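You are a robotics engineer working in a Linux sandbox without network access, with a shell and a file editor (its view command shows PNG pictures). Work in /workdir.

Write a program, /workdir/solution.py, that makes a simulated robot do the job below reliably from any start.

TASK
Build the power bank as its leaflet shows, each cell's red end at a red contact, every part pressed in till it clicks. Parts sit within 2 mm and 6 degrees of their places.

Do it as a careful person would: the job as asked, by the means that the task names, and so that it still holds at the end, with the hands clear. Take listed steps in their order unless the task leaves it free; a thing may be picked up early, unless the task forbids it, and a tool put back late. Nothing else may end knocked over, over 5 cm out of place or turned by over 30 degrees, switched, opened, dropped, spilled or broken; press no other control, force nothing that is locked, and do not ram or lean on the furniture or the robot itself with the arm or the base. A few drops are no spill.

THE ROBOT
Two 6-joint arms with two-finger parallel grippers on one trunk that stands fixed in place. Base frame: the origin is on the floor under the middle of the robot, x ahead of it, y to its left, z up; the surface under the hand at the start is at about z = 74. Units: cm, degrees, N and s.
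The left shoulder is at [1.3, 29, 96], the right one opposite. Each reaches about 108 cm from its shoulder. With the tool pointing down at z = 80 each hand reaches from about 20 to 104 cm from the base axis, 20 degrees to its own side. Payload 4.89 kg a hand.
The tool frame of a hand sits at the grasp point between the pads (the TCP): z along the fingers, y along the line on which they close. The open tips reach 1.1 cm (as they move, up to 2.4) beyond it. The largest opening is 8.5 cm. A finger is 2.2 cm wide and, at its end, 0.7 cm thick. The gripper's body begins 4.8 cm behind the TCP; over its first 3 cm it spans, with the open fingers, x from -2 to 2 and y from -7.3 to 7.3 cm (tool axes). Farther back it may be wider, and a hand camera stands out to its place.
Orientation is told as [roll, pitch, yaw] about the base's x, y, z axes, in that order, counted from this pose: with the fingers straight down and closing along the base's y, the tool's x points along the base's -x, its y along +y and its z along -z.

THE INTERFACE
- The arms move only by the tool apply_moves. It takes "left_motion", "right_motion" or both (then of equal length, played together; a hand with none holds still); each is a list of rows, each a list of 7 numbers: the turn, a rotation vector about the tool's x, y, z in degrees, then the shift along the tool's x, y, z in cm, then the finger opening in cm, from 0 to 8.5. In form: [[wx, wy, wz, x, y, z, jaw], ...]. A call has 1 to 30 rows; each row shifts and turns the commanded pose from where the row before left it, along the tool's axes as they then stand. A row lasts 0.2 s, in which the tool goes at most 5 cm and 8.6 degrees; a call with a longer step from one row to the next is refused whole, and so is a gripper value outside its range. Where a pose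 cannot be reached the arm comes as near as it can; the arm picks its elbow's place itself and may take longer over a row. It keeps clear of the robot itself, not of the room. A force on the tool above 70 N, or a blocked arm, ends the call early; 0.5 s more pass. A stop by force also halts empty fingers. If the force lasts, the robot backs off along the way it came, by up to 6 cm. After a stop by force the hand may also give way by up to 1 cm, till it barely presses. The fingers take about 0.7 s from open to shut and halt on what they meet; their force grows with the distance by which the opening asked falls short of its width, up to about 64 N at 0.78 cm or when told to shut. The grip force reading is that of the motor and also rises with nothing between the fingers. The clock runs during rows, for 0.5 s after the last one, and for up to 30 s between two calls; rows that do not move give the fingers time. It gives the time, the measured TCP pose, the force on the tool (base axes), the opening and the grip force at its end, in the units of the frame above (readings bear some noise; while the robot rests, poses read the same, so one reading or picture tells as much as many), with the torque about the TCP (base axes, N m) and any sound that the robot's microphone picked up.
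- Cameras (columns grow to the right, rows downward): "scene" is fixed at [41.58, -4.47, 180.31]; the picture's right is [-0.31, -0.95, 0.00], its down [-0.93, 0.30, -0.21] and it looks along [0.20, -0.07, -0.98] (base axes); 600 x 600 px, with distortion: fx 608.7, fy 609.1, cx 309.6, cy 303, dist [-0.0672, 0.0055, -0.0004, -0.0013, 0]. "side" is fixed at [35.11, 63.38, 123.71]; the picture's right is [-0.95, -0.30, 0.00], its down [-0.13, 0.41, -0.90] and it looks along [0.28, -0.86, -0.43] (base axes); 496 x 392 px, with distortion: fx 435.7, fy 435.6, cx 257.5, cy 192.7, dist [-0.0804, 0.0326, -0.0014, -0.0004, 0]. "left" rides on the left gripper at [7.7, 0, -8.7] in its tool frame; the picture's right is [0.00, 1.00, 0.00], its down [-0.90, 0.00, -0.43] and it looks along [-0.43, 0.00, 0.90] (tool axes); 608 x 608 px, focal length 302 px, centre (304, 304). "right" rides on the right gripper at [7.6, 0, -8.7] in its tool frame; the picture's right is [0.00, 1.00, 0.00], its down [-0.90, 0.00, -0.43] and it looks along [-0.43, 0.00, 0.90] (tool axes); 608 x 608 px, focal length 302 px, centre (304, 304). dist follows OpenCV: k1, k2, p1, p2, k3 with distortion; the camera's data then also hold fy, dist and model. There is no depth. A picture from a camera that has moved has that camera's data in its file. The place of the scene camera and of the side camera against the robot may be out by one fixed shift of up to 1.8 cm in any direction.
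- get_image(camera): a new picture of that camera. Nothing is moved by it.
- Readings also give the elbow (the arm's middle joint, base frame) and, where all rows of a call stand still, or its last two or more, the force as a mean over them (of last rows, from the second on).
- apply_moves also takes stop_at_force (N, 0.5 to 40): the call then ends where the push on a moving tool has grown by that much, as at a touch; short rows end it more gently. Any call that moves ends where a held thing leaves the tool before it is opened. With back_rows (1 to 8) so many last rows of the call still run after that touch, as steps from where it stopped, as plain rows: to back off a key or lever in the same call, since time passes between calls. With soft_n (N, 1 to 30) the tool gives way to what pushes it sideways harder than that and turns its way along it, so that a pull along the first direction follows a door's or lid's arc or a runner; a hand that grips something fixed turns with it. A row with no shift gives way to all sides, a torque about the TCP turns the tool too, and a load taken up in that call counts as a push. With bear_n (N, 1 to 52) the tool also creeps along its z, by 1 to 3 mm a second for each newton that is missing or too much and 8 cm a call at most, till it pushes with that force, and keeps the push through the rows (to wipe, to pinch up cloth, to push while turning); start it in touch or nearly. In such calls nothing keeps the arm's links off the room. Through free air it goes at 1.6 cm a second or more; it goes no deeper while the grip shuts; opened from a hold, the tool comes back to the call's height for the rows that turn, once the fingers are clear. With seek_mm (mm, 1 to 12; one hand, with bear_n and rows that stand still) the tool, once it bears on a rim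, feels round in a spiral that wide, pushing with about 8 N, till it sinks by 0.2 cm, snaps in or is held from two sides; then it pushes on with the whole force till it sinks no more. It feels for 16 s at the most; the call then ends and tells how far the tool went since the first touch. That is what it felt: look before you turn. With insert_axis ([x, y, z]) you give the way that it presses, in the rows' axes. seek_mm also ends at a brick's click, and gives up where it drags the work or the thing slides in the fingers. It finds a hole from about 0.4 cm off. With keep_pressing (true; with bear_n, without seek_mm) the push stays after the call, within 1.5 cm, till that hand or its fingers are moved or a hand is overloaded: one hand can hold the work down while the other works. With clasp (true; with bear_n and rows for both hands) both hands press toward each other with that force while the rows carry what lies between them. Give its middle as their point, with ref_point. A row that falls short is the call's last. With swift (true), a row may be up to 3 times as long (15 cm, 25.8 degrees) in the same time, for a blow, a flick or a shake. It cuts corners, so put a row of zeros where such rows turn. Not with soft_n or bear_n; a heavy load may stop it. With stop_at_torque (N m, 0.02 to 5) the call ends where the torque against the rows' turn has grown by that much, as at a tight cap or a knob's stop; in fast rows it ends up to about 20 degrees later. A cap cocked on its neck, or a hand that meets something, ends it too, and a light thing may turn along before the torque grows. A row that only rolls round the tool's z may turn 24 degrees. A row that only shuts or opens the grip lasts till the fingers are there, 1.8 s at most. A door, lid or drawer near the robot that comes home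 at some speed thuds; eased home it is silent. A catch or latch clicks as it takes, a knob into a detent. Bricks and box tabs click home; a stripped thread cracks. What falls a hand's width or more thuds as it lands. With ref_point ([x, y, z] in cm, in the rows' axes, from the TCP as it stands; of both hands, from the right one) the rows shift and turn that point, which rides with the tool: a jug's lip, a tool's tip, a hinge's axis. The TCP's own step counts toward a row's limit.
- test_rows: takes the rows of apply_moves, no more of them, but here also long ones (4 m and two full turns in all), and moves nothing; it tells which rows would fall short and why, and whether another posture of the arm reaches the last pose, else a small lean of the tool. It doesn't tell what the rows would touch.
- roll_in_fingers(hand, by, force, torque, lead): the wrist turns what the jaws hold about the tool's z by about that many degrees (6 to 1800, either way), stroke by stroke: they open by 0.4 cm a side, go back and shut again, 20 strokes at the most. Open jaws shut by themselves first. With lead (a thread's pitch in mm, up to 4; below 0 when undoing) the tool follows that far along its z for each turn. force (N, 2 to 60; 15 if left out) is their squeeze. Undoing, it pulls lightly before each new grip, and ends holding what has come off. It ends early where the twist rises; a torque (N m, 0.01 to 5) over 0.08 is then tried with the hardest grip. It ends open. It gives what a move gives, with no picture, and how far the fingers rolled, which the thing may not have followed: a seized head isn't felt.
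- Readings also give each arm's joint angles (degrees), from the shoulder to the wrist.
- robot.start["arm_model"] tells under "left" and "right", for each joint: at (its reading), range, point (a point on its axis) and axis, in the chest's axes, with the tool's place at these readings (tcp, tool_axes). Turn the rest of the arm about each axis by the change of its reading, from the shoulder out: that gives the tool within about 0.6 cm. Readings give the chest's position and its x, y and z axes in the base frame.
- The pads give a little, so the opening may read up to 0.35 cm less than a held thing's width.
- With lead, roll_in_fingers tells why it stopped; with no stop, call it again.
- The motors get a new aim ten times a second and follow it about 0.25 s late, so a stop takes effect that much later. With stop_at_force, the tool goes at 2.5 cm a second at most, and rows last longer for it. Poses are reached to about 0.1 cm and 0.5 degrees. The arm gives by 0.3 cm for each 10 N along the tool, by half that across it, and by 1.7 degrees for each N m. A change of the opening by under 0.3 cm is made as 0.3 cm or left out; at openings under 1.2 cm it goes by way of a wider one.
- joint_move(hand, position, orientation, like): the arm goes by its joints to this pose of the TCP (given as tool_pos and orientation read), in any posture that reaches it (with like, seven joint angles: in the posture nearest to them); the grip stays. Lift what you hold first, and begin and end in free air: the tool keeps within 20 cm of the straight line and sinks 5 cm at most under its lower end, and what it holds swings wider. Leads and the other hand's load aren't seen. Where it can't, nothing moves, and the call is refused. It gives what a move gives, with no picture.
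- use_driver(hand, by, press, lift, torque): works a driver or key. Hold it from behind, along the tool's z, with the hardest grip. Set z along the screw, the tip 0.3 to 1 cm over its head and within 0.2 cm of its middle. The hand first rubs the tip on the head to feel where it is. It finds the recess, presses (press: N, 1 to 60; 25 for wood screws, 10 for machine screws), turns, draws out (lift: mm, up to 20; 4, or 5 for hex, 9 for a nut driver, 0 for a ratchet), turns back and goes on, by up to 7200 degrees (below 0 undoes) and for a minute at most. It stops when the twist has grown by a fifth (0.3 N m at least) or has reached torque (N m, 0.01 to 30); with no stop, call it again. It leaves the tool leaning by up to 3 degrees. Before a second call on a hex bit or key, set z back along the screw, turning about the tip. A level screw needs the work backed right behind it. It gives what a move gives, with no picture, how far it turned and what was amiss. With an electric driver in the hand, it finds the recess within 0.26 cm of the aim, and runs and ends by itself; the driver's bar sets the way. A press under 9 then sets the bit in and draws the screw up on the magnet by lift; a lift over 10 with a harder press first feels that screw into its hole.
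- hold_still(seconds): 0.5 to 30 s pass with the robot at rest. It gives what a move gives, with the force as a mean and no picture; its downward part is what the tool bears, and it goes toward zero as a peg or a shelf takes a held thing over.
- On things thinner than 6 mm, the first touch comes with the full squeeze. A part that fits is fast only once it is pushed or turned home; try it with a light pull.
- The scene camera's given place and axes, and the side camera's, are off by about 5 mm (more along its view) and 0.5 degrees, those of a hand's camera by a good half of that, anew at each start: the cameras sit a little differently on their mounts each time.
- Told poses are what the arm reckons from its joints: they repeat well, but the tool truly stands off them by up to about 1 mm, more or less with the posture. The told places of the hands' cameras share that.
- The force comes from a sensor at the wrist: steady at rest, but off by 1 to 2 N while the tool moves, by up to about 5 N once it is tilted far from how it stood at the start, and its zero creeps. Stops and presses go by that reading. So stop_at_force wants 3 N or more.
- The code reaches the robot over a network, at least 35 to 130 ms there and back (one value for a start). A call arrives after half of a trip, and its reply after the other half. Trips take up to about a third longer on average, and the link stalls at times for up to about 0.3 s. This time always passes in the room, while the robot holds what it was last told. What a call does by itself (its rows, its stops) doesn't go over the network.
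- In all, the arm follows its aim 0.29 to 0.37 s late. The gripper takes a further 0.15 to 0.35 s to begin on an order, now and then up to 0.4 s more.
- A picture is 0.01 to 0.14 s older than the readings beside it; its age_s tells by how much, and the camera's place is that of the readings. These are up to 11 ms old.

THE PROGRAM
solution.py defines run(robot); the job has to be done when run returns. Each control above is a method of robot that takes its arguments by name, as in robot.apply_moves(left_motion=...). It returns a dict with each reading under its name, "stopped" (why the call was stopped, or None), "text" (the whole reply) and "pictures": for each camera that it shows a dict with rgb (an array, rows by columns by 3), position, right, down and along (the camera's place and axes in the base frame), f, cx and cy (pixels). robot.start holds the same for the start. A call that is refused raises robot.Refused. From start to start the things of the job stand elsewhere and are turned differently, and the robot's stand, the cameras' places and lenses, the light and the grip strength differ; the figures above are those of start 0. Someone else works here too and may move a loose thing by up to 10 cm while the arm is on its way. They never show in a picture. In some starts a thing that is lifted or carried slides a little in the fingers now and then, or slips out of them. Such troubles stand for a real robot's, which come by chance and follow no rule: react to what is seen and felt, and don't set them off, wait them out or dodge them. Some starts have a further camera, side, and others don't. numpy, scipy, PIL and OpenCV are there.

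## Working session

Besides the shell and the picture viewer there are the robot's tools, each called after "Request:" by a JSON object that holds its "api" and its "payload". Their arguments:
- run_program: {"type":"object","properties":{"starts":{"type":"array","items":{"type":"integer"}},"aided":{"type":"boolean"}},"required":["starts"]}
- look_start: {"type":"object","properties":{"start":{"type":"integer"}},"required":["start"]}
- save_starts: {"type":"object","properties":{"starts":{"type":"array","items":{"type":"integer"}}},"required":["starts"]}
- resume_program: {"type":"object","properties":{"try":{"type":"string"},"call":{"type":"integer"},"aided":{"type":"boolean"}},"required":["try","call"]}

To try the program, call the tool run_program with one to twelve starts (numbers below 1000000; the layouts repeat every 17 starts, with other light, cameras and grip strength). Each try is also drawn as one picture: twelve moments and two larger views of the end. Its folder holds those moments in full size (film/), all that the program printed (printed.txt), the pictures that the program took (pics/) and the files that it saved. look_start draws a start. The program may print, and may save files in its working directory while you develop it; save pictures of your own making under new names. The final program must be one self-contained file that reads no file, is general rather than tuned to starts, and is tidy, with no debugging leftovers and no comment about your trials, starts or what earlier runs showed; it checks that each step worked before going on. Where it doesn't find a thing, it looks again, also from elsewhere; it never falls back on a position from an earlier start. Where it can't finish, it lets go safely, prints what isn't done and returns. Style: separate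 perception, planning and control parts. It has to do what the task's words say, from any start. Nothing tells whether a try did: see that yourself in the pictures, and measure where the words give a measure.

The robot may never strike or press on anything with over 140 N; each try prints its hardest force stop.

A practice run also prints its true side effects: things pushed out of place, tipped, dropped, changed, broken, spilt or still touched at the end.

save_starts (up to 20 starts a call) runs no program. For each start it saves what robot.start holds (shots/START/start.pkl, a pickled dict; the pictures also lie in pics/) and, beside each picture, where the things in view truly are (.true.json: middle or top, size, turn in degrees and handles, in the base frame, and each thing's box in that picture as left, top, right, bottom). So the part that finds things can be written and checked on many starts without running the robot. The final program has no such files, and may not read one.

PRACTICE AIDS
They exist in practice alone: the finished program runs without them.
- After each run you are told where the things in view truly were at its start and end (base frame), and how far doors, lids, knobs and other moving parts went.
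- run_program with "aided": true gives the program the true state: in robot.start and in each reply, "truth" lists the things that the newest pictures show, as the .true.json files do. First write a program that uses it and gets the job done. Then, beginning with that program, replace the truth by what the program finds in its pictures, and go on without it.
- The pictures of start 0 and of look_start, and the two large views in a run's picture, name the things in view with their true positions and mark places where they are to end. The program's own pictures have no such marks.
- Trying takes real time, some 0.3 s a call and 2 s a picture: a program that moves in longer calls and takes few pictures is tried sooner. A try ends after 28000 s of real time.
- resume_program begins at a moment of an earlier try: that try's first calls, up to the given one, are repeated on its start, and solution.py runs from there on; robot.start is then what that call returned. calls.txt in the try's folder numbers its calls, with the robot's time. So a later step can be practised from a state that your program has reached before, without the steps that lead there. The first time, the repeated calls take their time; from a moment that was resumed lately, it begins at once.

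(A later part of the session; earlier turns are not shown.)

View /workdir/runs/022_start13/film.png

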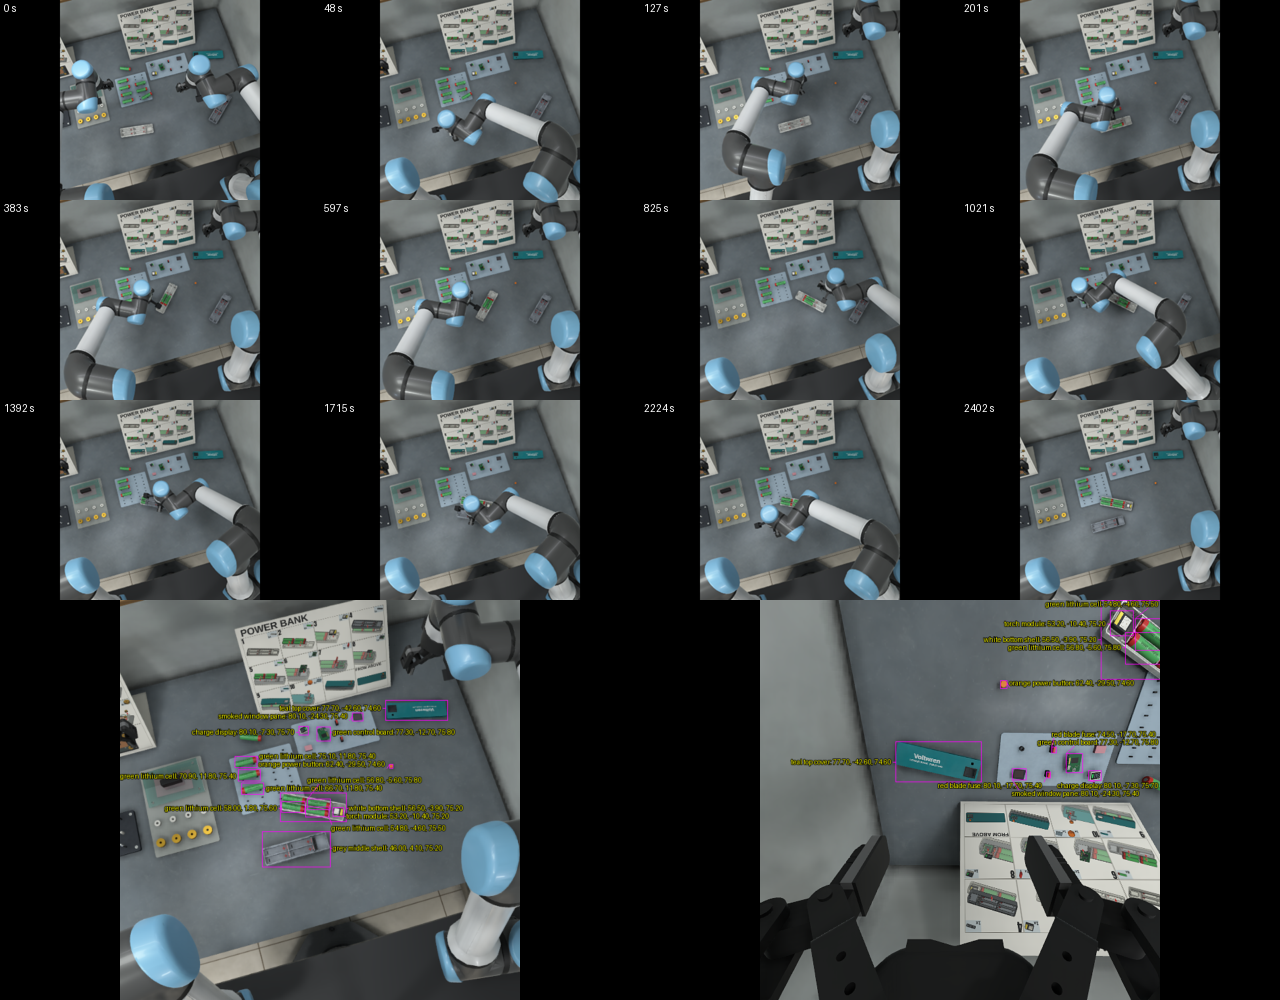

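```bash
cd /workdir; wc -l dev/*.py; cat dev/p1_model.py
```

```text
    51 dev/base.py
    81 dev/base2.py
    16 dev/e1.py
    24 dev/e2.py
    27 dev/e3.py
    35 dev/e4.py
    33 dev/e5.py
    19 dev/e6.py
    31 dev/e7.py
   111 dev/hook.py
   393 dev/p1_model.py
   531 dev/p2_perception.py
   424 dev/p3_planning.py
   673 dev/p4_control.py
    37 dev/x1.py
    32 dev/x2.py
  2518 total
"""Builds the power bank in the order of its leaflet.

Model       the parts' shapes, colours and seats, and the shape of the hand
Perception  finds parts by their colours and measures them by their edges
Planning    chooses the building site, viewpoints, grasps and the arm
Control     moves the arms, sets and presses each part and checks it

Lengths are in cm, angles in degrees, forces in N. A pose is a 4x4 matrix. A part's
x axis points to the bank's port end and its z axis up. A hand's pose has its
origin at the TCP, z from the fingertips to the wrist, y along the line on which
the fingers close and x away from the camera.
"""
from collections import Counter
from dataclasses import dataclass, field, replace
from functools import lru_cache
from itertools import product

import cv2
import numpy as np
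from scipy.ndimage import map_coordinates, maximum_filter1d, minimum_filter1d
from scipy.spatial.transform import Rotation


# ======================================================================== Model

def frame(x=0.0, y=0.0, z=0.0, yaw=0.0, pitch=0.0, roll=0.0):
    pose = np.eye(4)
    pose[:3, :3] = Rotation.from_euler("xyz", [roll, pitch, yaw], degrees=True).as_matrix()
    pose[:3, 3] = x, y, z
    return pose


def twist(motion):
    """The pose of a shift followed by a rotation vector."""
    pose = np.eye(4)
    pose[:3, :3] = Rotation.from_rotvec(motion[3:6], degrees=True).as_matrix()
    pose[:3, 3] = motion[:3]
    return pose


def untwist(pose):
    return np.r_[pose[:3, 3], Rotation.from_matrix(pose[:3, :3]).as_rotvec(degrees=True)]


def inverse(pose):
    return np.linalg.inv(pose)


def carry(pose, points):
    return np.asarray(points, float) @ pose[:3, :3].T + pose[:3, 3]


def yaw_of(pose):
    return np.degrees(np.arctan2(pose[1, 0], pose[0, 0]))


def pitch_of(pose):
    return -np.degrees(np.arcsin(np.clip(pose[2, 0], -1, 1)))


def roll_of(pose):
    return np.degrees(np.arctan2(pose[2, 1], pose[2, 2]))


def tilt_of(pose):
    return np.degrees(np.arccos(np.clip(pose[2, 2], -1, 1)))


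def levelled(pose):
    return frame(*pose[:3, 3], yaw_of(pose))


def raised(pose, height):
    return frame(z=height) @ pose


def apart(a, b):
    """The horizontal distance between two poses."""
    return np.linalg.norm(a[:2, 3] - b[:2, 3])


def wrapped(angle):
    return (angle + 180) % 360 - 180


def lattice(xs, ys, zs):
    return np.stack(np.meshgrid(xs, ys, zs, indexing="ij"), -1).reshape(-1, 3).astype(float)


def oblong(x, y, half_x, half_y, z):
    return lattice((x - half_x, x + half_x), (y - half_y, y + half_y), z)


def rounded(half_x, half_y, radius, zs):
    """The corners of a box with round upright edges."""
    turn = np.radians(np.arange(0, 91, 22.5))
    arc = np.c_[half_x + radius * (np.cos(turn) - 1), half_y + radius * (np.sin(turn) - 1)]
    return np.array([[*(point * sign), z] for point in arc for sign in product((-1, 1), repeat=2)
                     for z in np.atleast_1d(zs)])


def ring(radius, heights):
    turn = np.radians(np.arange(0, 360, 11.25))
    return np.array([[radius * np.cos(a), radius * np.sin(a), z] for a in turn for z in heights])


def barrel(radius, ends):
    return ring(radius, ends)[:, [2, 0, 1]]


def block(xs, ys, zs):
    """A box as its lowest and highest corner."""
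    return np.sort(np.array([xs, ys, zs], float), axis=1).T


TABLE = 74.0

# Mixes of red, green and blue that are higher inside a patch than around it.
LIGHT, DARK = (1 / 3, 1 / 3, 1 / 3), (-1 / 3, -1 / 3, -1 / 3)
RED, GREEN, TEAL = (1, -1, 0), (-1, 1, 0), (-1, 0.5, 0.5)
YELLOW, ORANGE, NOT_TEAL = (0.5, 0.5, -1), (1, 0, -1), (1, -0.5, -0.5)


@dataclass(eq=False)
class Patch:
    """A convex body or mark whose outline can be seen; `along` keeps the edges of one axis only."""
    points: np.ndarray
    tint: tuple
    along: int = None
    weight: float = 1.0


@dataclass(eq=False)
class Skin:
    """Points on a part's surface, each with its colour and a normal as long as its share of the area."""
    points: np.ndarray
    normals: np.ndarray
    colours: np.ndarray

    def __add__(self, other):
        return Skin(*(np.concatenate(pair) for pair in zip(vars(self).values(), vars(other).values())))

    @property
    def core(self):
        """The middle of what has the main colour."""
        return np.average(self.points, 0, np.linalg.norm(self.normals, axis=1) * (self.colours == self.colours[0]))

    @property
    def radius(self):
        return np.linalg.norm(self.points - self.core, axis=1).mean()

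    def marked(self, colour, xs, ys, zs):
        low, high = block(xs, ys, zs)
        return replace(self, colours=np.where(np.all((low <= self.points) & (self.points <= high), 1), colour, self.colours))


def cuboid(colour, xs, ys, zs, pitch):
    box = block(xs, ys, zs)
    size = box[1] - box[0]
    ticks = [np.linspace(*ends, 2 * int(np.ceil(np.ptp(ends) / pitch)) + 1)[1::2] for ends in box.T]
    points, normals = [], []
    for axis, side in product(range(3), range(2)):
        face = lattice(*(box[side, k] if k == axis else ticks[k] for k in range(3)))
        points += [*face]
        normals += [np.eye(3)[axis] * (2 * side - 1) * size.prod() / size[axis] / len(face)] * len(face)
    return Skin(np.array(points), np.array(normals), np.full(len(points), colour))


def drum(colour, radius, ends, pitch, axes=(0, 1, 2)):
    """A cylinder along the last of the axes."""
    levels = np.linspace(*ends, 2 * int(np.ceil(np.ptp(ends) / pitch)) + 1)[1::2]
    wall = ring(radius, levels).reshape(32, -1, 3)[::2].reshape(-1, 3)
    lids = np.concatenate([ring(share * radius, ends).reshape(32, 2, 3)[::4].reshape(-1, 3) for share in (0.5, 0.87)])
    normals = np.r_[wall * [1, 1, 0] * 2 * np.pi * np.ptp(ends) / len(wall),
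                    np.sign(lids - np.mean(ends)) * [0, 0, 2 * np.pi * radius ** 2 / len(lids)]]
    order = np.argsort(axes)
    return Skin(np.r_[wall, lids][:, order], normals[:, order], np.full(len(normals), colour))


@dataclass(eq=False)
class Part:
    name: str
    half: tuple                 # half its length and width
    top: float                  # its highest level above its origin
    rests: tuple                # heights above the table at which its origin is looked for
    signature: list             # (colour, points that have it); the first point is the anchor
    patches: list
    walls: list = field(default_factory=list)       # boxes that hide its own marks
    skin: Skin = None           # for parts that can come to lie in any way; it begins with the main colour
    turns: tuple = (0,)         # yaws under which it is the same part
    tip_level: float = 0.3      # level of the fingertips on it in a grasp
    grip_shift: float = 0.0     # place of the fingers along it in a grasp
    squeeze: float = 0.35
    margin: float = 1.2         # how much wider than it the fingers open
    bottom: float = 0.0

    @property
    def width(self):
        return 2 * self.half[1]

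    @property
    def surface(self):
        return (self.skin or cuboid("any", *self.box().T, 0.4)).points

    def middle(self, pose):
        return carry(pose, self.box().mean(0))

    def box(self, grow=0.0):
        x, y = self.half[0] + grow, self.half[1] + grow
        return block((-x, x), (-y, y), (self.bottom - grow, self.top + grow))


BAY_Y, BAY_X = 1.11, (-5.72, 1.39)


def shell(name, floor, rim, tone, extra, **grasp):
    """A shell with four bays, their marks at the level `floor`, and its rim at the level `rim`."""
    plus, minus, dividers = (-3.32, 3.79), (-8.12, -1.015), ((-2.29, -2.03), (4.81, 5.01))
    patches = [Patch(lattice((9.11, 9.3), (-2, 2), rim), LIGHT, 1),
               Patch(lattice((-9.3, -9.11), (-2, 2), rim), LIGHT, 1),
               Patch(lattice((-8.8, -2.5), (-0.1, 0.1), rim), LIGHT, 0),
               Patch(lattice((-1.8, 4.6), (-0.1, 0.1), rim), LIGHT, 0)]
    patches += [Patch(lattice(xs, (-2, 2), rim + 0.29), LIGHT, 1) for xs in dividers]
    walls = [block(xs, (-2.12, 2.12), (0, rim + 0.28)) for xs in dividers]
    walls += [block((-9.1, 4.8), (-0.1, 0.1), (0, rim - 0.01)), block((-9.3, 9.3), (-2.55, 2.55), (0, floor - 0.02))]
    for side in (-1, 1):
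        y = side * BAY_Y
        patches += [Patch(lattice((-7.5, 4.7), (side * 2.12, side * 2.55), rim), LIGHT, 0),
                    Patch(lattice((6.2, 8.8), (side * 2.36, side * 2.55), rim), LIGHT, 0)]
        patches += [Patch(oblong(x, y, 0.115, 0.44, floor), DARK, weight=2) for x in minus]
        for x in plus:
            patches += [Patch(oblong(x, y, 0.115, 0.44, floor), RED, weight=2),
                        Patch(oblong(x, y, 0.44, 0.115, floor), RED, weight=2)]
        walls += [block((-9.3, 9.3), (side * 2.12, side * 2.55), (0, rim - 0.01)),
                  block((side * 9.11, side * 9.3), (-2.55, 2.55), (0, rim - 0.01))]
    floors = lattice((-6.5, -4.6, 0.5, 2.5), (-BAY_Y, BAY_Y), floor)
    signature = [("reddish", lattice(plus[1], (BAY_Y, -BAY_Y), floor)),
                 ("reddish", lattice(plus[0], (BAY_Y, -BAY_Y), floor)),
                 ("plain", floors), (tone, floors)]
    return Part(name, (9.3, 2.55), rim + 0.3, (0.0,), signature, patches + extra, walls, margin=1.8, **grasp)


WHITE = shell("white bottom shell", 0.26, 1.2, "whitish", [], tip_level=0.45)

FUSE_X, FUSE_Y = 5.5, 0.9
GREY = shell("grey middle shell", 1.17, 2.08, "greyish",
             [Patch(oblong(FUSE_X, y, 0.075, 0.57, 1.94), DARK, weight=3) for y in (-FUSE_Y, FUSE_Y)], tip_level=0.9)

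CELL = Part(
    "cell", (3.25, 0.92), 0.92, (0.92, 1.4),
    [("red", lattice((2.7, 2.45, 2.95), (0, -0.4, 0.4), 0.75)),
     ("green", lattice((-2.8, -1.6, -0.4, 0.8, 1.7), (-0.45, 0, 0.45), 0.75)),
     ("green", lattice((-2.8, -2.2), (-0.45, 0, 0.45), 0.75)),
     ("green", lattice((1.0, 1.7), (-0.45, 0, 0.45), 0.75))],
    [Patch(np.r_[barrel(0.91, (-3.15, 2.27)), barrel(0.84, [-3.22])], GREEN),
     Patch(np.r_[barrel(0.91, (2.27, 3.13)), barrel(0.84, [3.2])], RED)],
    [block((-3.1, 3.1), (-y, y), (-z, z)) for y, z in ((0.8, 0.4), (0.4, 0.8), (0.63, 0.63))],
    drum("green", 0.91, (-3.2, 2.27), 0.7, (1, 2, 0)) + drum("red", 0.91, (2.27, 3.2), 0.35, (1, 2, 0)),
    tip_level=-0.28, squeeze=0.4, margin=1.1, bottom=-0.92)

TORCH = Part(
    "torch module", (1.4, 1.1), 0.9, (1.3, 0.3),
    [("yellow", lattice(1.07, (0, -0.55, 0.55), 0.9)),
     ("light", lattice((-0.8, -0.4, 0.0), (-0.5, 0, 0.5), 0.9)),
     ("not yellow", lattice((-0.8, -0.2, 2.0), (-0.5, 0.5), 0.9)),
     ("not green", lattice((-0.8, 0.5), (-0.5, 0.5), 0.9))],
    [Patch(lattice((-1.12, 0.32), (-0.82, 0.82), 0.9), LIGHT),
     Patch(lattice((0.75, 1.39), (-0.92, 0.92), 0.9), YELLOW)],
    skin=cuboid("black", (-1.4, 1.4), (-1.1, 1.1), (0, 0.9), 0.35).marked("white", (-1.12, 0.32), (-0.82, 0.82), (0.89, 1))
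    .marked("yellow", (0.75, 1.39), (-0.92, 0.92), (0.89, 1)).marked("yellow", (1.39, 2), (-0.7, 0.7), (0.1, 0.8)),
    tip_level=0.45)

BOARD = Part(
    "control board", (1.35, 2.0), 1.1, (1.3, 0.3),
    [("green", np.r_[lattice(-1.05, (0, -1.6, -0.8), 0.78), lattice((-0.3, 0.5), (-1.6, 0.35), 0.78)]),
     ("not green", lattice((-0.35, 0.35), (-0.85, -0.35), 0.78)),
     ("not green", np.r_[lattice((-2.0, 2.0), (-1, 1), 0.78), lattice(0, (-2.6, 2.6), 0.78)]),
     ("dark", lattice((-0.35, 0.35), (-0.85, -0.35), 0.78)),
     ("yellowish", lattice(1.09, (-1.0, -0.6, -0.2), 0.78))],
    [Patch(rounded(1.35, 2.0, 0.1, (0.65, 0.78)), GREEN),
     Patch(lattice((-0.75, 0.75), (-1.2, 0.0), 0.78), RED),
     Patch(lattice((0.98, 1.2), (-1.32, 0.1), 0.78), ORANGE)],
    skin=(cuboid("green", (-1.35, 1.35), (-2, 2), (0.65, 0.78), 0.35).marked("dark", (-0.75, 0.75), (-1.2, 0), (0.77, 1))
          .marked("yellowish", (0.98, 1.3), (-1.32, 0.1), (0.77, 1)).marked("any", (-0.8, 1.3), (0.5, 1.9), (0.77, 1))
          .marked("any", (-1.3, -0.6), (-1.9, 1.9), (0, 0.66)).marked("not green", (0.1, 1.3), (-1.7, -0.4), (0, 0.66))
          .marked("not green", (0.6, 1.3), (0.5, 1.4), (0, 0.66))
          + cuboid("any", (-1.3, 1.3), (-1.8, 1.8), (0, 0.65), 1.0)),
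    tip_level=0.42)

FUSE = Part(
    "fuse", (0.2, 0.55), 1.6, (0.6,),
    [("red", lattice(0, (0, -0.3, 0.3), (1.4, 1.55))),
     ("not red", np.r_[lattice((-0.95, 0.95), (-0.4, 0.4), 1.3), lattice(0, (-1.2, 1.2), 1.3)]),
     ("not green", ring(1.5, [1.3])[::4])],
    [Patch(lattice((-0.2, 0.2), (-0.55, 0.55), (0.8, 1.6)), RED)],
    skin=(cuboid("red", (-0.2, 0.2), (-0.55, 0.55), (0.8, 1.6), 0.16)
          + cuboid("metal", (-0.03, 0.03), (-0.53, 0.53), (0, 0.8), 0.2).marked("any", (-1, 1), (-0.2, 0.2), (0, 1))),
    turns=(0, 180), tip_level=1.22, grip_shift=0.65, squeeze=1.1)

DISPLAY = Part(
    "display", (1.1, 0.9), 0.9, (1.3, 0.3),
    [("green", lattice(0.65, (-0.05, -0.3, 0.2), 0.9)),
     ("not green", np.r_[lattice((-0.5, 0.0, 1.3), (-0.4, 0.4), 0.9), lattice(0.65, (-1, 1), 0.9)]),
     ("not green", ring(1.7, [0.9])[::4]),
     ("dim", lattice((-0.75, -0.35, 0.05), (-0.55, 0, 0.55), 0.9))],
    [Patch(lattice((-0.99, 0.99), (-0.79, 0.79), 0.9), DARK),
     Patch(lattice((0.47, 0.84), (-0.5, 0.4), 0.9), GREEN)],
    skin=cuboid("white", (-1.1, 1.1), (-0.9, 0.9), (0, 0.9), 0.28).marked("black", (-1, 1), (-0.8, 0.8), (0.89, 1))
    .marked("green", (0.47, 0.84), (-0.5, 0.4), (0.89, 1)),
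    tip_level=0.5)

PORT_X, WINDOW_Y, BUTTON_Y = 7.52, -0.6, 1.5
COVER = Part(
    "top cover", (9.3, 2.55), 1.3, (0.0,),
    [("teal", np.r_[lattice(-8.4, (0, -1.8, 1.8), 1.3), lattice((-4, 0, 5.3), (-1.9, 1.9), 1.3)]),
     ("teal", lattice((6.6, 8.5), 1.9, 1.3)),
     ("not teal", lattice((7.0, 8.0), (-1.1, -0.1), 1.3)),
     ("not teal", np.r_[lattice(-10.5, (-1, 1), 1.3), lattice((-7, 7), (-3.8, 3.8), 0.6)])],
    [Patch(rounded(9.29, 2.54, 0.6, 1.28), TEAL),
     Patch(oblong(PORT_X, WINDOW_Y, 1.36, 1.16, 1.3), NOT_TEAL, weight=2),
     Patch(oblong(PORT_X, BUTTON_Y, 0.275, 0.275, 1.3), NOT_TEAL, weight=2)],
    tip_level=0.4, margin=1.8)

PANE = Part(
    "window pane", (1.35, 1.15), 0.3, (1.3, 0.3),
    [("smoked", lattice((0, -0.95, 0.95), (0, -0.75, 0.75), 0.3)),
     ("pale", np.r_[lattice((-2.4, 2.4), (-0.8, 0.8), 0.3), lattice((-1, 1), (-2.2, 2.2), 0.3)])],
    [Patch(lattice((-1.35, 1.35), (-1.15, 1.15), 0.3), DARK)],
    skin=cuboid("shaded", (-1.35, 1.35), (-1.15, 1.15), (0, 0.3), 0.3), turns=(0, 180), tip_level=-0.06)

BUTTON = Part(
    "power button", (0.6, 0.6), 1.2, (0.0, 0.5),
    [("orange", lattice((0, -0.25, 0.25), (0, -0.25, 0.25), 1.1)),
     ("not orange", ring(1.3, [0.9])[::4])],
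    [Patch(np.r_[ring(0.59, (0.55, 1.1)), ring(0.52, [1.2])], ORANGE)],
    skin=drum("orange", 0.6, (0.55, 1.2), 0.17) + drum("orange", 0.26, (0, 0.55), 0.17),
    turns=tuple(range(0, 360, 30)), tip_level=0.75)


@dataclass(eq=False)
class Step:
    part: Part
    seat: np.ndarray            # the part's pose in the frame of the bottom shell
    release: float              # how far above its seat the fingers let go of it
    face: float                 # level of the face that is pressed, above its origin
    spots: tuple = (0.0,)       # places along it where it is pressed, in turn


def cell_steps(level):
    return [Step(CELL, frame(x, y, level), 1.2, 0.92) for x in BAY_X[::-1] for y in (-BAY_Y, BAY_Y)]


LEAFLET = [*cell_steps(1.18),
           Step(TORCH, frame(7.31, 0, 0.29), 0.2, 0.9),
           Step(GREY, frame(z=1.2), 0.3, 2.08, (1.0, 3.2, -5.5, 0.0)),
           *cell_steps(3.28),
           Step(BOARD, frame(PORT_X, 0, 2.37), 0.55, 0.78),
           Step(FUSE, frame(FUSE_X, -FUSE_Y, 2.42), 0.0, 1.6, (0.65,)),
           Step(FUSE, frame(FUSE_X, FUSE_Y, 2.42), 0.0, 1.6, (0.65,)),
           Step(DISPLAY, frame(PORT_X, WINDOW_Y, 3.15), 0.15, 0.9),
           Step(COVER, frame(z=3.28), 0.35, 1.3, (0.0, 4.5, -6.0, 2.0)),
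           Step(PANE, frame(PORT_X, WINDOW_Y, 4.28), 0.44, 0.3),
           Step(BUTTON, frame(PORT_X, BUTTON_Y, 4.03), 0.25, 1.2)]


def filled(host, places):
    """A shell as it looks with cells at these places."""
    if not len(places):
        return host
    caps, wraps = (np.concatenate([points + place for place in places]) for _, points in CELL.signature[:2])
    marks = np.concatenate([points for _, points in host.signature[:2]])
    bare = [mark for mark in marks if np.abs(places[:, :2] + [2.4, 0] - mark[:2]).sum(1).min() > 0.5]
    signature = [("red", caps), ("green", wraps)] + ([("reddish", np.array(bare))] if bare else [])
    patches = [replace(patch, points=patch.points + place, weight=0.3) for place in places for patch in CELL.patches]
    walls = [wall + place for place in places for wall in CELL.walls]
    return replace(host, signature=signature, patches=host.patches + patches, walls=host.walls + walls,
                   top=places[0, 2] + CELL.top)


def fingertip(opening):
    """How far the fingertips reach beyond the TCP."""
    return float(np.interp(opening, [0, 2, 3.5, 5, 6.8, 8.5], [2.33, 2.35, 2.26, 2.05, 1.63, 1.02]))


def hand_blocks(opening):
    """Boxes around the fingers, their links and the gripper's body, in the hand's frame."""
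    gap, tip = opening / 2, -fingertip(opening) - 0.05
    blocks = [block((-2.3, 2.3), (-7.9, 7.9), (4.1, 9))]
    for side in (-1, 1):
        blocks += [block((-1.1, 1.1), (side * gap, side * (gap + 0.7)), (tip, 5)),
                   block((-1.4, 1.4), (side * (gap + 0.1), side * (gap + 1.5)), (tip + 1.6, 5)),
                   block((-1.9, 1.9), (side * (gap + 0.1), side * (gap + 4.9)), (tip + 3.7, 5))]
    return blocks
```

```bash
cd /workdir; sed -n 1,420p dev/p4_control.py
```

```text
# ====================================================================== Control

class Setback(Exception):
    """Something did not go as meant; the step may be tried again."""


class Arm:
    """One arm with its gripper and camera."""
    TOOL_AXES = np.array([-1, 1, -1])

    def __init__(self, robot, side, room):
        self.robot, self.side, self.room = robot, side, room
        self.reach, self.eye = Reach(robot.start, side, room), Eye()
        self.load = self.grip = None        # the held part and its pose in the hand
        self.gap = 0.0                      # the opening as it read when the part was taken
        self.clicked = False
        self.note(robot.start)
        self.aim, self.jaw = self.pose, min(8.5, self.opening)

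    def note(self, reply):
        roll, pitch, yaw = reply[f"{self.side}_orientation"]
        self.pose = frame(*reply[f"{self.side}_tool_pos"], yaw, pitch, roll)
        self.opening, self.squeeze = reply[f"{self.side}_gripper_width"], reply[f"{self.side}_grip_force"]
        self.force = np.array(reply[f"{self.side}_force"])
        self.listen(reply)

    def listen(self, reply):
        self.clicked |= "snap" in str(reply.get("heard"))

    @property
    def has_lost(self):
        return self.load and (self.squeeze < 3 or abs(self.opening - self.gap) > 0.35)

    def play(self, poses, **options):
        """Leads the hand through these poses, one row each."""
        for first in range(0, len(poses), 30):
            chunk = [self.aim, *poses[first:first + 30]]
            motions = [untwist(inverse(before) @ after) for before, after in zip(chunk, chunk[1:])]
            rows = [np.r_[motion[3:] * self.TOOL_AXES, motion[:3] * self.TOOL_AXES, self.jaw].tolist()
                    for motion in motions]
            reply = self.robot.apply_moves(**{f"{self.side}_motion": rows}, **options)
            self.note(reply)
            self.aim = self.pose if reply["stopped"] else chunk[-1]
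            if reply["stopped"]:
                raise Setback(f"the {self.side} arm stopped: {reply['stopped']}")

    def move(self, *corners, stride=4.5, **options):
        """Moves along straight lines through free air and comes to rest."""
        poses = [self.aim]
        for corner in corners:
            if np.abs(corner - poses[-1]).max() > 1e-3:
                poses += self.reach.between(poses[-1], corner, stride)
        self.play([*poses[1:], corners[-1]], **options)
        lag = untwist(inverse(self.aim) @ self.pose)
        miss = np.linalg.norm(lag[:3])
        self.aim = self.aim @ twist(lag * (1 if miss > 0.15 else 0.2))
        if miss > 1:
            raise Setback(f"the {self.side} arm fell short of its way")
        if self.has_lost:
            raise Setback(f"the {self.load.name} has left the fingers")

    def travel(self, goal, level):
        """Goes to a pose with the fingers and the load above this level on the way."""
        points = hand_points(self.jaw)
        if self.load:
            points = np.r_[points, carry(self.grip, lattice(*self.load.box().T))]
        self.move(*self.reach.route(self.aim, goal, level, points), stride=3.0 if self.load else 4.5)

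    def settle(self, goal, tolerance):
        """Moves to a pose; joints that stick short of it are freed by a small sway."""
        self.move(goal)
        for turn in range(8):
            if apart(self.pose, goal) < tolerance:
                return
            sway = frame(0.15 * np.cos(2.4 * turn), 0.15 * np.sin(2.4 * turn), 0.15) @ goal
            self.move(sway, goal)

    def bear_down(self, goal, limit, stride=0.3, up=np.array([0, 0, 1])):
        """Sinks toward a pose in short steps until it is there, something clicks or it pushes with this force.

        Returns how far above the pose it has stopped.
        """
        idle, clicked = self.force, self.clicked
        for _ in range(30):
            way = (goal - self.pose)[:3, 3]
            height, force = -way @ up, (self.force - idle) @ up
            if height < 0.05 or force > limit or self.clicked != clicked:
                break
            drift = (way + height * up) * (0.7 if force > 4 else 0)
            self.play([frame(*drift - min(stride, height) * up) @ self.aim])
        return (self.pose - goal)[:3, 3] @ up

    def set_jaw(self, opening):
        self.jaw = float(np.clip(opening, 0, 8.5))
        self.play([self.aim] * 3)

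    def seize(self, part, pose, hand, width, grazes, doubt=0.4):
        """Brings the open fingers to a pose at a part and shuts them on this width, which may be off by `doubt`."""
        self.move(hand @ frame(z=0.9), hand @ frame(z=0.45 * grazes), stop_at_force=8)
        if grazes and self.bear_down(hand @ frame(z=-0.15), 2.5, 0.15, hand[:3, 2]) > 0.5:
            raise Setback(f"something is in the way of the fingers at the {part.name}")
        self.set_jaw(width - part.squeeze)
        while self.squeeze < 8 and self.jaw > max(0, width - doubt - 0.1):
            self.set_jaw(self.jaw - 0.35)
        if self.squeeze < 4 or abs(self.opening - width + 0.1) > min(doubt, max(0.45, width - 0.3)):
            raise Setback(f"the fingers did not close on the {part.name}")
        x, _, z = carry(inverse(self.pose), hand[:3, 3])
        self.load, self.grip, self.gap = part, frame(x, 0, z) @ inverse(hand) @ pose, self.opening

    def let_go(self, play=0.4):
        """Opens the fingers a little; returns where the part was."""
        pose, self.load, self.grip = self.pose @ self.grip, None, None
        self.set_jaw(self.gap + 0.003 * self.squeeze + play)
        return pose

    def look(self):
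        reply = self.robot.get_image(camera=self.side)
        self.listen(reply)
        load = [(self.pose @ self.grip, self.load.box(0.15))] if self.load else []
        opening = self.gap + 0.25 if self.load else self.opening
        return View(reply["pictures"][self.side], self.eye, self.pose, opening, self.room.table, load)


class Builder:
    """Works through the leaflet."""
    ATTEMPTS, FULL_PRESS = 12, 50
    SITE, SIDING = (45, -10), (54, -10)     # about where the bank is built and where parts are laid aside

    def __init__(self, robot):
        self.scene = Scene()
        self.arms = [Arm(robot, side, self.scene.room) for side in ("right", "left")]
        self.surveys = 0
        self.begin(None)

    def begin(self, step):
        self.step = step
        self.tried = []                     # poses of the hand at which it failed to get the part
        self.presses = 0                    # how often the part was pressed in vain
        for arm in self.arms:
            arm.clicked = False

    def build(self):
        self.persist(self.lay_out_shell)
        for arm in self.arms:
            self.persist(self.calibrate, arm)
        while len(self.scene.done) < len(LEAFLET):
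            self.begin(next(step for step in LEAFLET if step not in self.scene.done))
            self.persist(self.fit)

    def persist(self, action, *arguments):
        for _ in range(self.ATTEMPTS):
            try:
                return action(*arguments)
            except Setback as setback:
                print(f"Setback: {setback}")
                self.recover()
        raise Setback("too many setbacks")

    @property
    def headroom(self):
        """The level above which a hand and its load are clear of everything on the table."""
        scene = self.scene
        return scene.room.table + max(LOOSE_TOP, scene.height()) + (0.7 if scene.stray is None else 3.5)

    @property
    def clicked(self):
        return any(arm.clicked for arm in self.arms)

    @property
    def by_turn(self):
        """The arms, the working one first."""
        return sorted(self.arms, key=lambda arm: arm is not self.arm)

    def use(self, arm):
        if arm is not self.arm:
            self.park(self.arm)
            self.arm = arm

    def park(self, arm):
        arm.travel(arm.reach.park, self.headroom + 5)

    # ------------------------------------------------------------ finding

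    def survey(self):
        """Looks over the whole table with both hands and lists the loose parts."""
        scene, views = self.scene, []
        for arm in self.by_turn:
            for pose in survey_views(arm.side, scene.room.table, self.surveys):
                arm.travel(pose, self.headroom + 5)
                views.append(arm.look())
            self.park(arm)
        if not self.surveys:
            scene.room.chart(views)
        self.surveys += 1
        if scene.bank is not None:
            self.spot_bank(views)
        found = inventory(views, scene.wanted(), scene.room, scene.bank_solids(0.5))
        scene.loose = {part: [pose for _, pose in results] for part, results in found.items()}
        for part, pose in scene.loose_parts():
            if part.half[0] > 5:
                scene.room.lay_bare(pose, part.box(1.5))

    def spot_bank(self, views):
        host, place = self.scene.host()
        results = [result for view in views for result in sight(view, host, self.scene.room, view.load, 3)]
        quality, pose = max(results, key=lambda result: result[0], default=(0, None))
        if quality > 0.3:
            self.scene.bank = levelled(pose) @ inverse(place)
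        return quality > 0.3

    def find_bank(self):
        """Looks for the bank around where it was; from higher up if the hand is empty."""
        arm, bank = self.arm, self.scene.bank
        for x, y in ((3, 0), (3, 8), (3, -8), (12, 6), (-6, -6)):
            if arm.load:
                pose = frame(*carry(bank, (x, y, 0))[:2] - arm.pose[:2, 3]) @ arm.pose
            else:
                pose = bank @ frame(x, y, 20)
            if arm.reach.allows(pose):
                arm.travel(pose, self.headroom)
                if self.spot_bank([arm.look()]):
                    return
        raise Setback("the bank is not to be seen")

    def measure_bank(self, views, solids=(), shifts=(0.3, 1.0), least=0.63):
        """Measures the bank in these views; tells whether they show it about where it was."""
        host, place = self.scene.host()
        fits = [follow(host, self.scene.bank @ place, views, STANDING, lambda view: [*view.load, *solids], shift, 4 * shift)
                for shift in shifts]
        pose, support = max(fits, key=lambda fit: np.mean(fit[1]))
        if min(support) > least:
            self.scene.bank = levelled(pose) @ inverse(place)
        return min(support) > least

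    def calibrate(self, arm):
        """Finds how a hand's camera is mounted, from views of the bottom shell."""
        self.use(arm)
        self.find_bank()
        poses, views = calibration_views(self.scene.bank), []
        for pose in filter(arm.reach.allows, poses):
            arm.travel(pose, self.headroom)
            views.append(arm.look())
        sightings = [(view, lock_on(view, WHITE, self.scene.bank, (), 1.0, 4), ()) for view in views]
        pose, support = measure(WHITE, sightings, self.scene.bank, STANDING, [0.3] * 3 + [0.4] * 3)
        if min(support) < 0.6:
            arm.eye.correction = np.eye(4)
            raise Setback("the views of the bottom shell disagree")
        self.scene.bank = levelled(pose)

    # ------------------------------------------------------------ taking

    def take(self, part, seat):
        """Gets a part of this kind into a hand, ready for this seat, unless it is found lying in a seat."""
        scene = self.scene
        searches = [None, *search_places(scene.room.table, self.arm.pose), None]
        for _ in range(30):
            if scene.stray is not None:
                if self.retrieve(part, seat):
                    return
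            elif self.arm.load:
                return
            elif scene.loose.get(part):
                self.pick(part, seat)
            elif not searches:
                break
            else:
                scene.stray = searches.pop(0)
                if scene.stray is None:
                    self.survey()
        raise Setback(f"no {part.name} is to be had")

    def pick(self, part, seat):
        """Goes for the loose part, with the arm and the grasp, that makes the least work."""
        scene, options = self.scene, []
        for rough in scene.loose[part][:scene.wanted()[part]]:
            relief = scene.relief(but=rough)
            grasps = [(arm, plan_grasp(arm.reach, arm.pose, part, rough, seat, relief)) for arm in self.arms]
            options += [(grasp.cost + (arm is not self.arm) + apart(rough, seat) / 8, arm, rough, grasp)
                        for arm, grasp in grasps if grasp]
        if options:
            _, arm, rough, grasp = min(options, key=lambda option: option[0])
            self.use(arm)
            arm.jaw = grasp.opening
            sighting = self.inspect(part, rough, grasp.pose @ grasp.hand)
            if sighting:
                self.approach(part, *sighting, seat)
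        elif scene.room.by_the_wall(scene.loose[part][0]):
            self.draw_from_wall(part)
        else:
            scene.stray = scene.loose[part].pop(0)

    def inspect(self, part, rough, hand):
        """Looks down on a loose part and notes where it is; returns the view and its pose, or None."""
        scene, arm = self.scene, self.arm
        level = max(rough[2, 3] + part.top, scene.room.table + LOOSE_TOP) + 1.5
        if scene.bank is not None and apart(rough, scene.bank) < 22:
            level = max(level, self.headroom + 0.5)
        pose = top_view(arm.reach, part, hand, level)
        for rise in (0, 10):
            arm.travel(raised(pose, rise), self.headroom + 1)
            view = arm.look()
            results = [(quality - apart(found, rough) / 20, found)
                       for quality, found in sight(view, part, scene.room, scene.bank_solids(0.3)) if quality > 0.3]
            if results:
                found = max(results, key=lambda result: result[0])[1]
                scene.revise(part, rough, found)
                turn = wrapped((yaw_of(found) - yaw_of(rough)) * len(part.turns)) / len(part.turns)
                return (view, found) if not rise and apart(found, rough) < 2 and abs(turn) < 25 else None
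        scene.revise(part, rough)
        return None

    def approach(self, part, first_view, rough, seat):
        """Measures a loose part from just above it and takes it if it is still there."""
        scene, arm = self.scene, self.arm
        grasp = plan_grasp(arm.reach, arm.pose, part, rough, seat, scene.relief(but=rough))
        if not grasp:
            return
        arm.jaw = grasp.opening
        arm.travel(raised(grasp.pose @ grasp.hand, part.top - part.tip_level + 1.6), arm.pose[2, 3] - 3)
        pose, support = follow(part, grasp.pose, [first_view, arm.look()], LYING, turn=3)
        pose = scene.stray = at_rest(part, pose, scene.room.table)
        scene.revise(part, rough)
        if min(support) > 0.4 and tilt_of(pose) < 8:
            self.lift(part, pose, pose @ grasp.hand, part.width, grasp.grazes or part is PANE and pose[2, 3] < scene.room.table + 0.8)
            scene.stray = None

    def lift(self, part, pose, hand, width, grazes, doubt=0.4):
        self.tried.append(hand)
        self.arm.seize(part, pose, hand, width, grazes, doubt)
        self.arm.move(raised(hand, 1.5), stride=0.8)
        self.tried.pop()

    def draw_from_wall(self, part):
        """Pulls a part that lies too near the wall for any grasp out into the open."""
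        scene, arm = self.scene, self.arms[0]
        self.use(arm)
        rough = scene.loose[part][0]
        plan = plan_drag(arm.reach, part, rough)
        if not plan:
            scene.revise(part, rough)
            return
        arm.jaw = 8
        arm.travel(raised(plan[1], 12), self.headroom + 2)
        pose, (support,) = follow(part, rough, [arm.look()], FLAT, shift=1.5, turn=6)
        plan = plan_drag(arm.reach, part, pose)
        if support < 0.4 or not plan:
            scene.revise(part, rough)
            return
        arm.jaw, hook, drawn = plan
        arm.move(raised(hook, 4))
        arm.move(hook, stop_at_force=10)
        arm.move(drawn, stride=0.7)
        arm.move(frame(y=-1, z=6) @ drawn)
        scene.revise(part, rough, frame(y=apart(hook, drawn) - 1) @ pose)

    def measure_load(self, view):
        """Measures where the held part sits between the fingers."""
        arm = self.arm
        if arm.load is not PANE:
            pose, (support,) = follow(arm.load, view.hand @ arm.grip, [view], HELD, shift=0.6, turn=0)
            if support < 0.4:
                self.scene.stray = pose
                raise Setback(f"the {arm.load.name} is not where it was in the fingers")
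            arm.grip = inverse(view.hand) @ pose
            view.load = [(pose, arm.load.box(0.15))]

    # ------------------------------------------------------------ getting back a stray part

    def retrieve(self, part, seat):
        """Takes the stray part for its seat, or else lays it down more handily; tells whether it lies in a seat."""
        scene = self.scene
        if self.arm.load:
            self.lay_aside(0)
        pose, views = self.examine(part)
        scene.stray = pose
        if pose is None:
            return False
        step = scene.seat_under(part, pose)
        if step and self.presses % 2 == 0:
            self.step = step
            return True
        self.presses += self.presses % 2

        def doubt(hand, opening):
            tips = carry(hand, lattice(np.linspace(-1, 1, 5), np.outer((-1, 1), opening / 2 + np.array([0.1, 0.6])).ravel(),
                                       -fingertip(opening)))
            low = tips[:, 2].min() < scene.room.table + 1.5
            tips[:, 2] = scene.room.table + 0.3
            repeats = sum(apart(hand, old) < 0.6 and abs(hand[:3, 1] @ old[:3, 1]) > 0.95 for old in self.tried)
            return 4 * repeats + (10 * clutter(views, tips) if low else 0)

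        relief = scene.relief()
        if not (self.take_as_it_lies(part, pose, seat, relief, doubt) or part is FUSE and self.hand_over(pose, relief, doubt)
                or self.turn_over(part, pose, relief, doubt)):
            if scene.room.by_the_wall(pose):
                scene.stray = None
                scene.revise(part, None, pose)
            raise Setback(f"the fingers can't get at the {part.name}")
        return False

    def examine(self, part):
        """Looks for the stray part, from high up and then from near; returns its pose and the views, or Nones."""
        scene = self.scene
        near = [*scene.stray[:2, 3], scene.room.table + 1]
        views = self.look_around(near, 16)
        if scene.bank is not None and apart(scene.stray, scene.bank) < 15:
            self.measure_bank(views, least=0.45)
        for _, rough in scene.find(part, views, near, 12)[:4] if views else []:
            views = self.look_around(part.middle(rough), 7 if part.half[0] < 5 else 11)
            for quality, pose in scene.find(part, views, part.middle(rough), 2)[:1] if views else []:
                if quality > 0.25:
                    return pose, views
        return None, None

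    def look_around(self, place, height):
        """Views of a place from several sides, or none if it is out of reach."""
        height = max(height, self.headroom + 1.5 - place[2])
```

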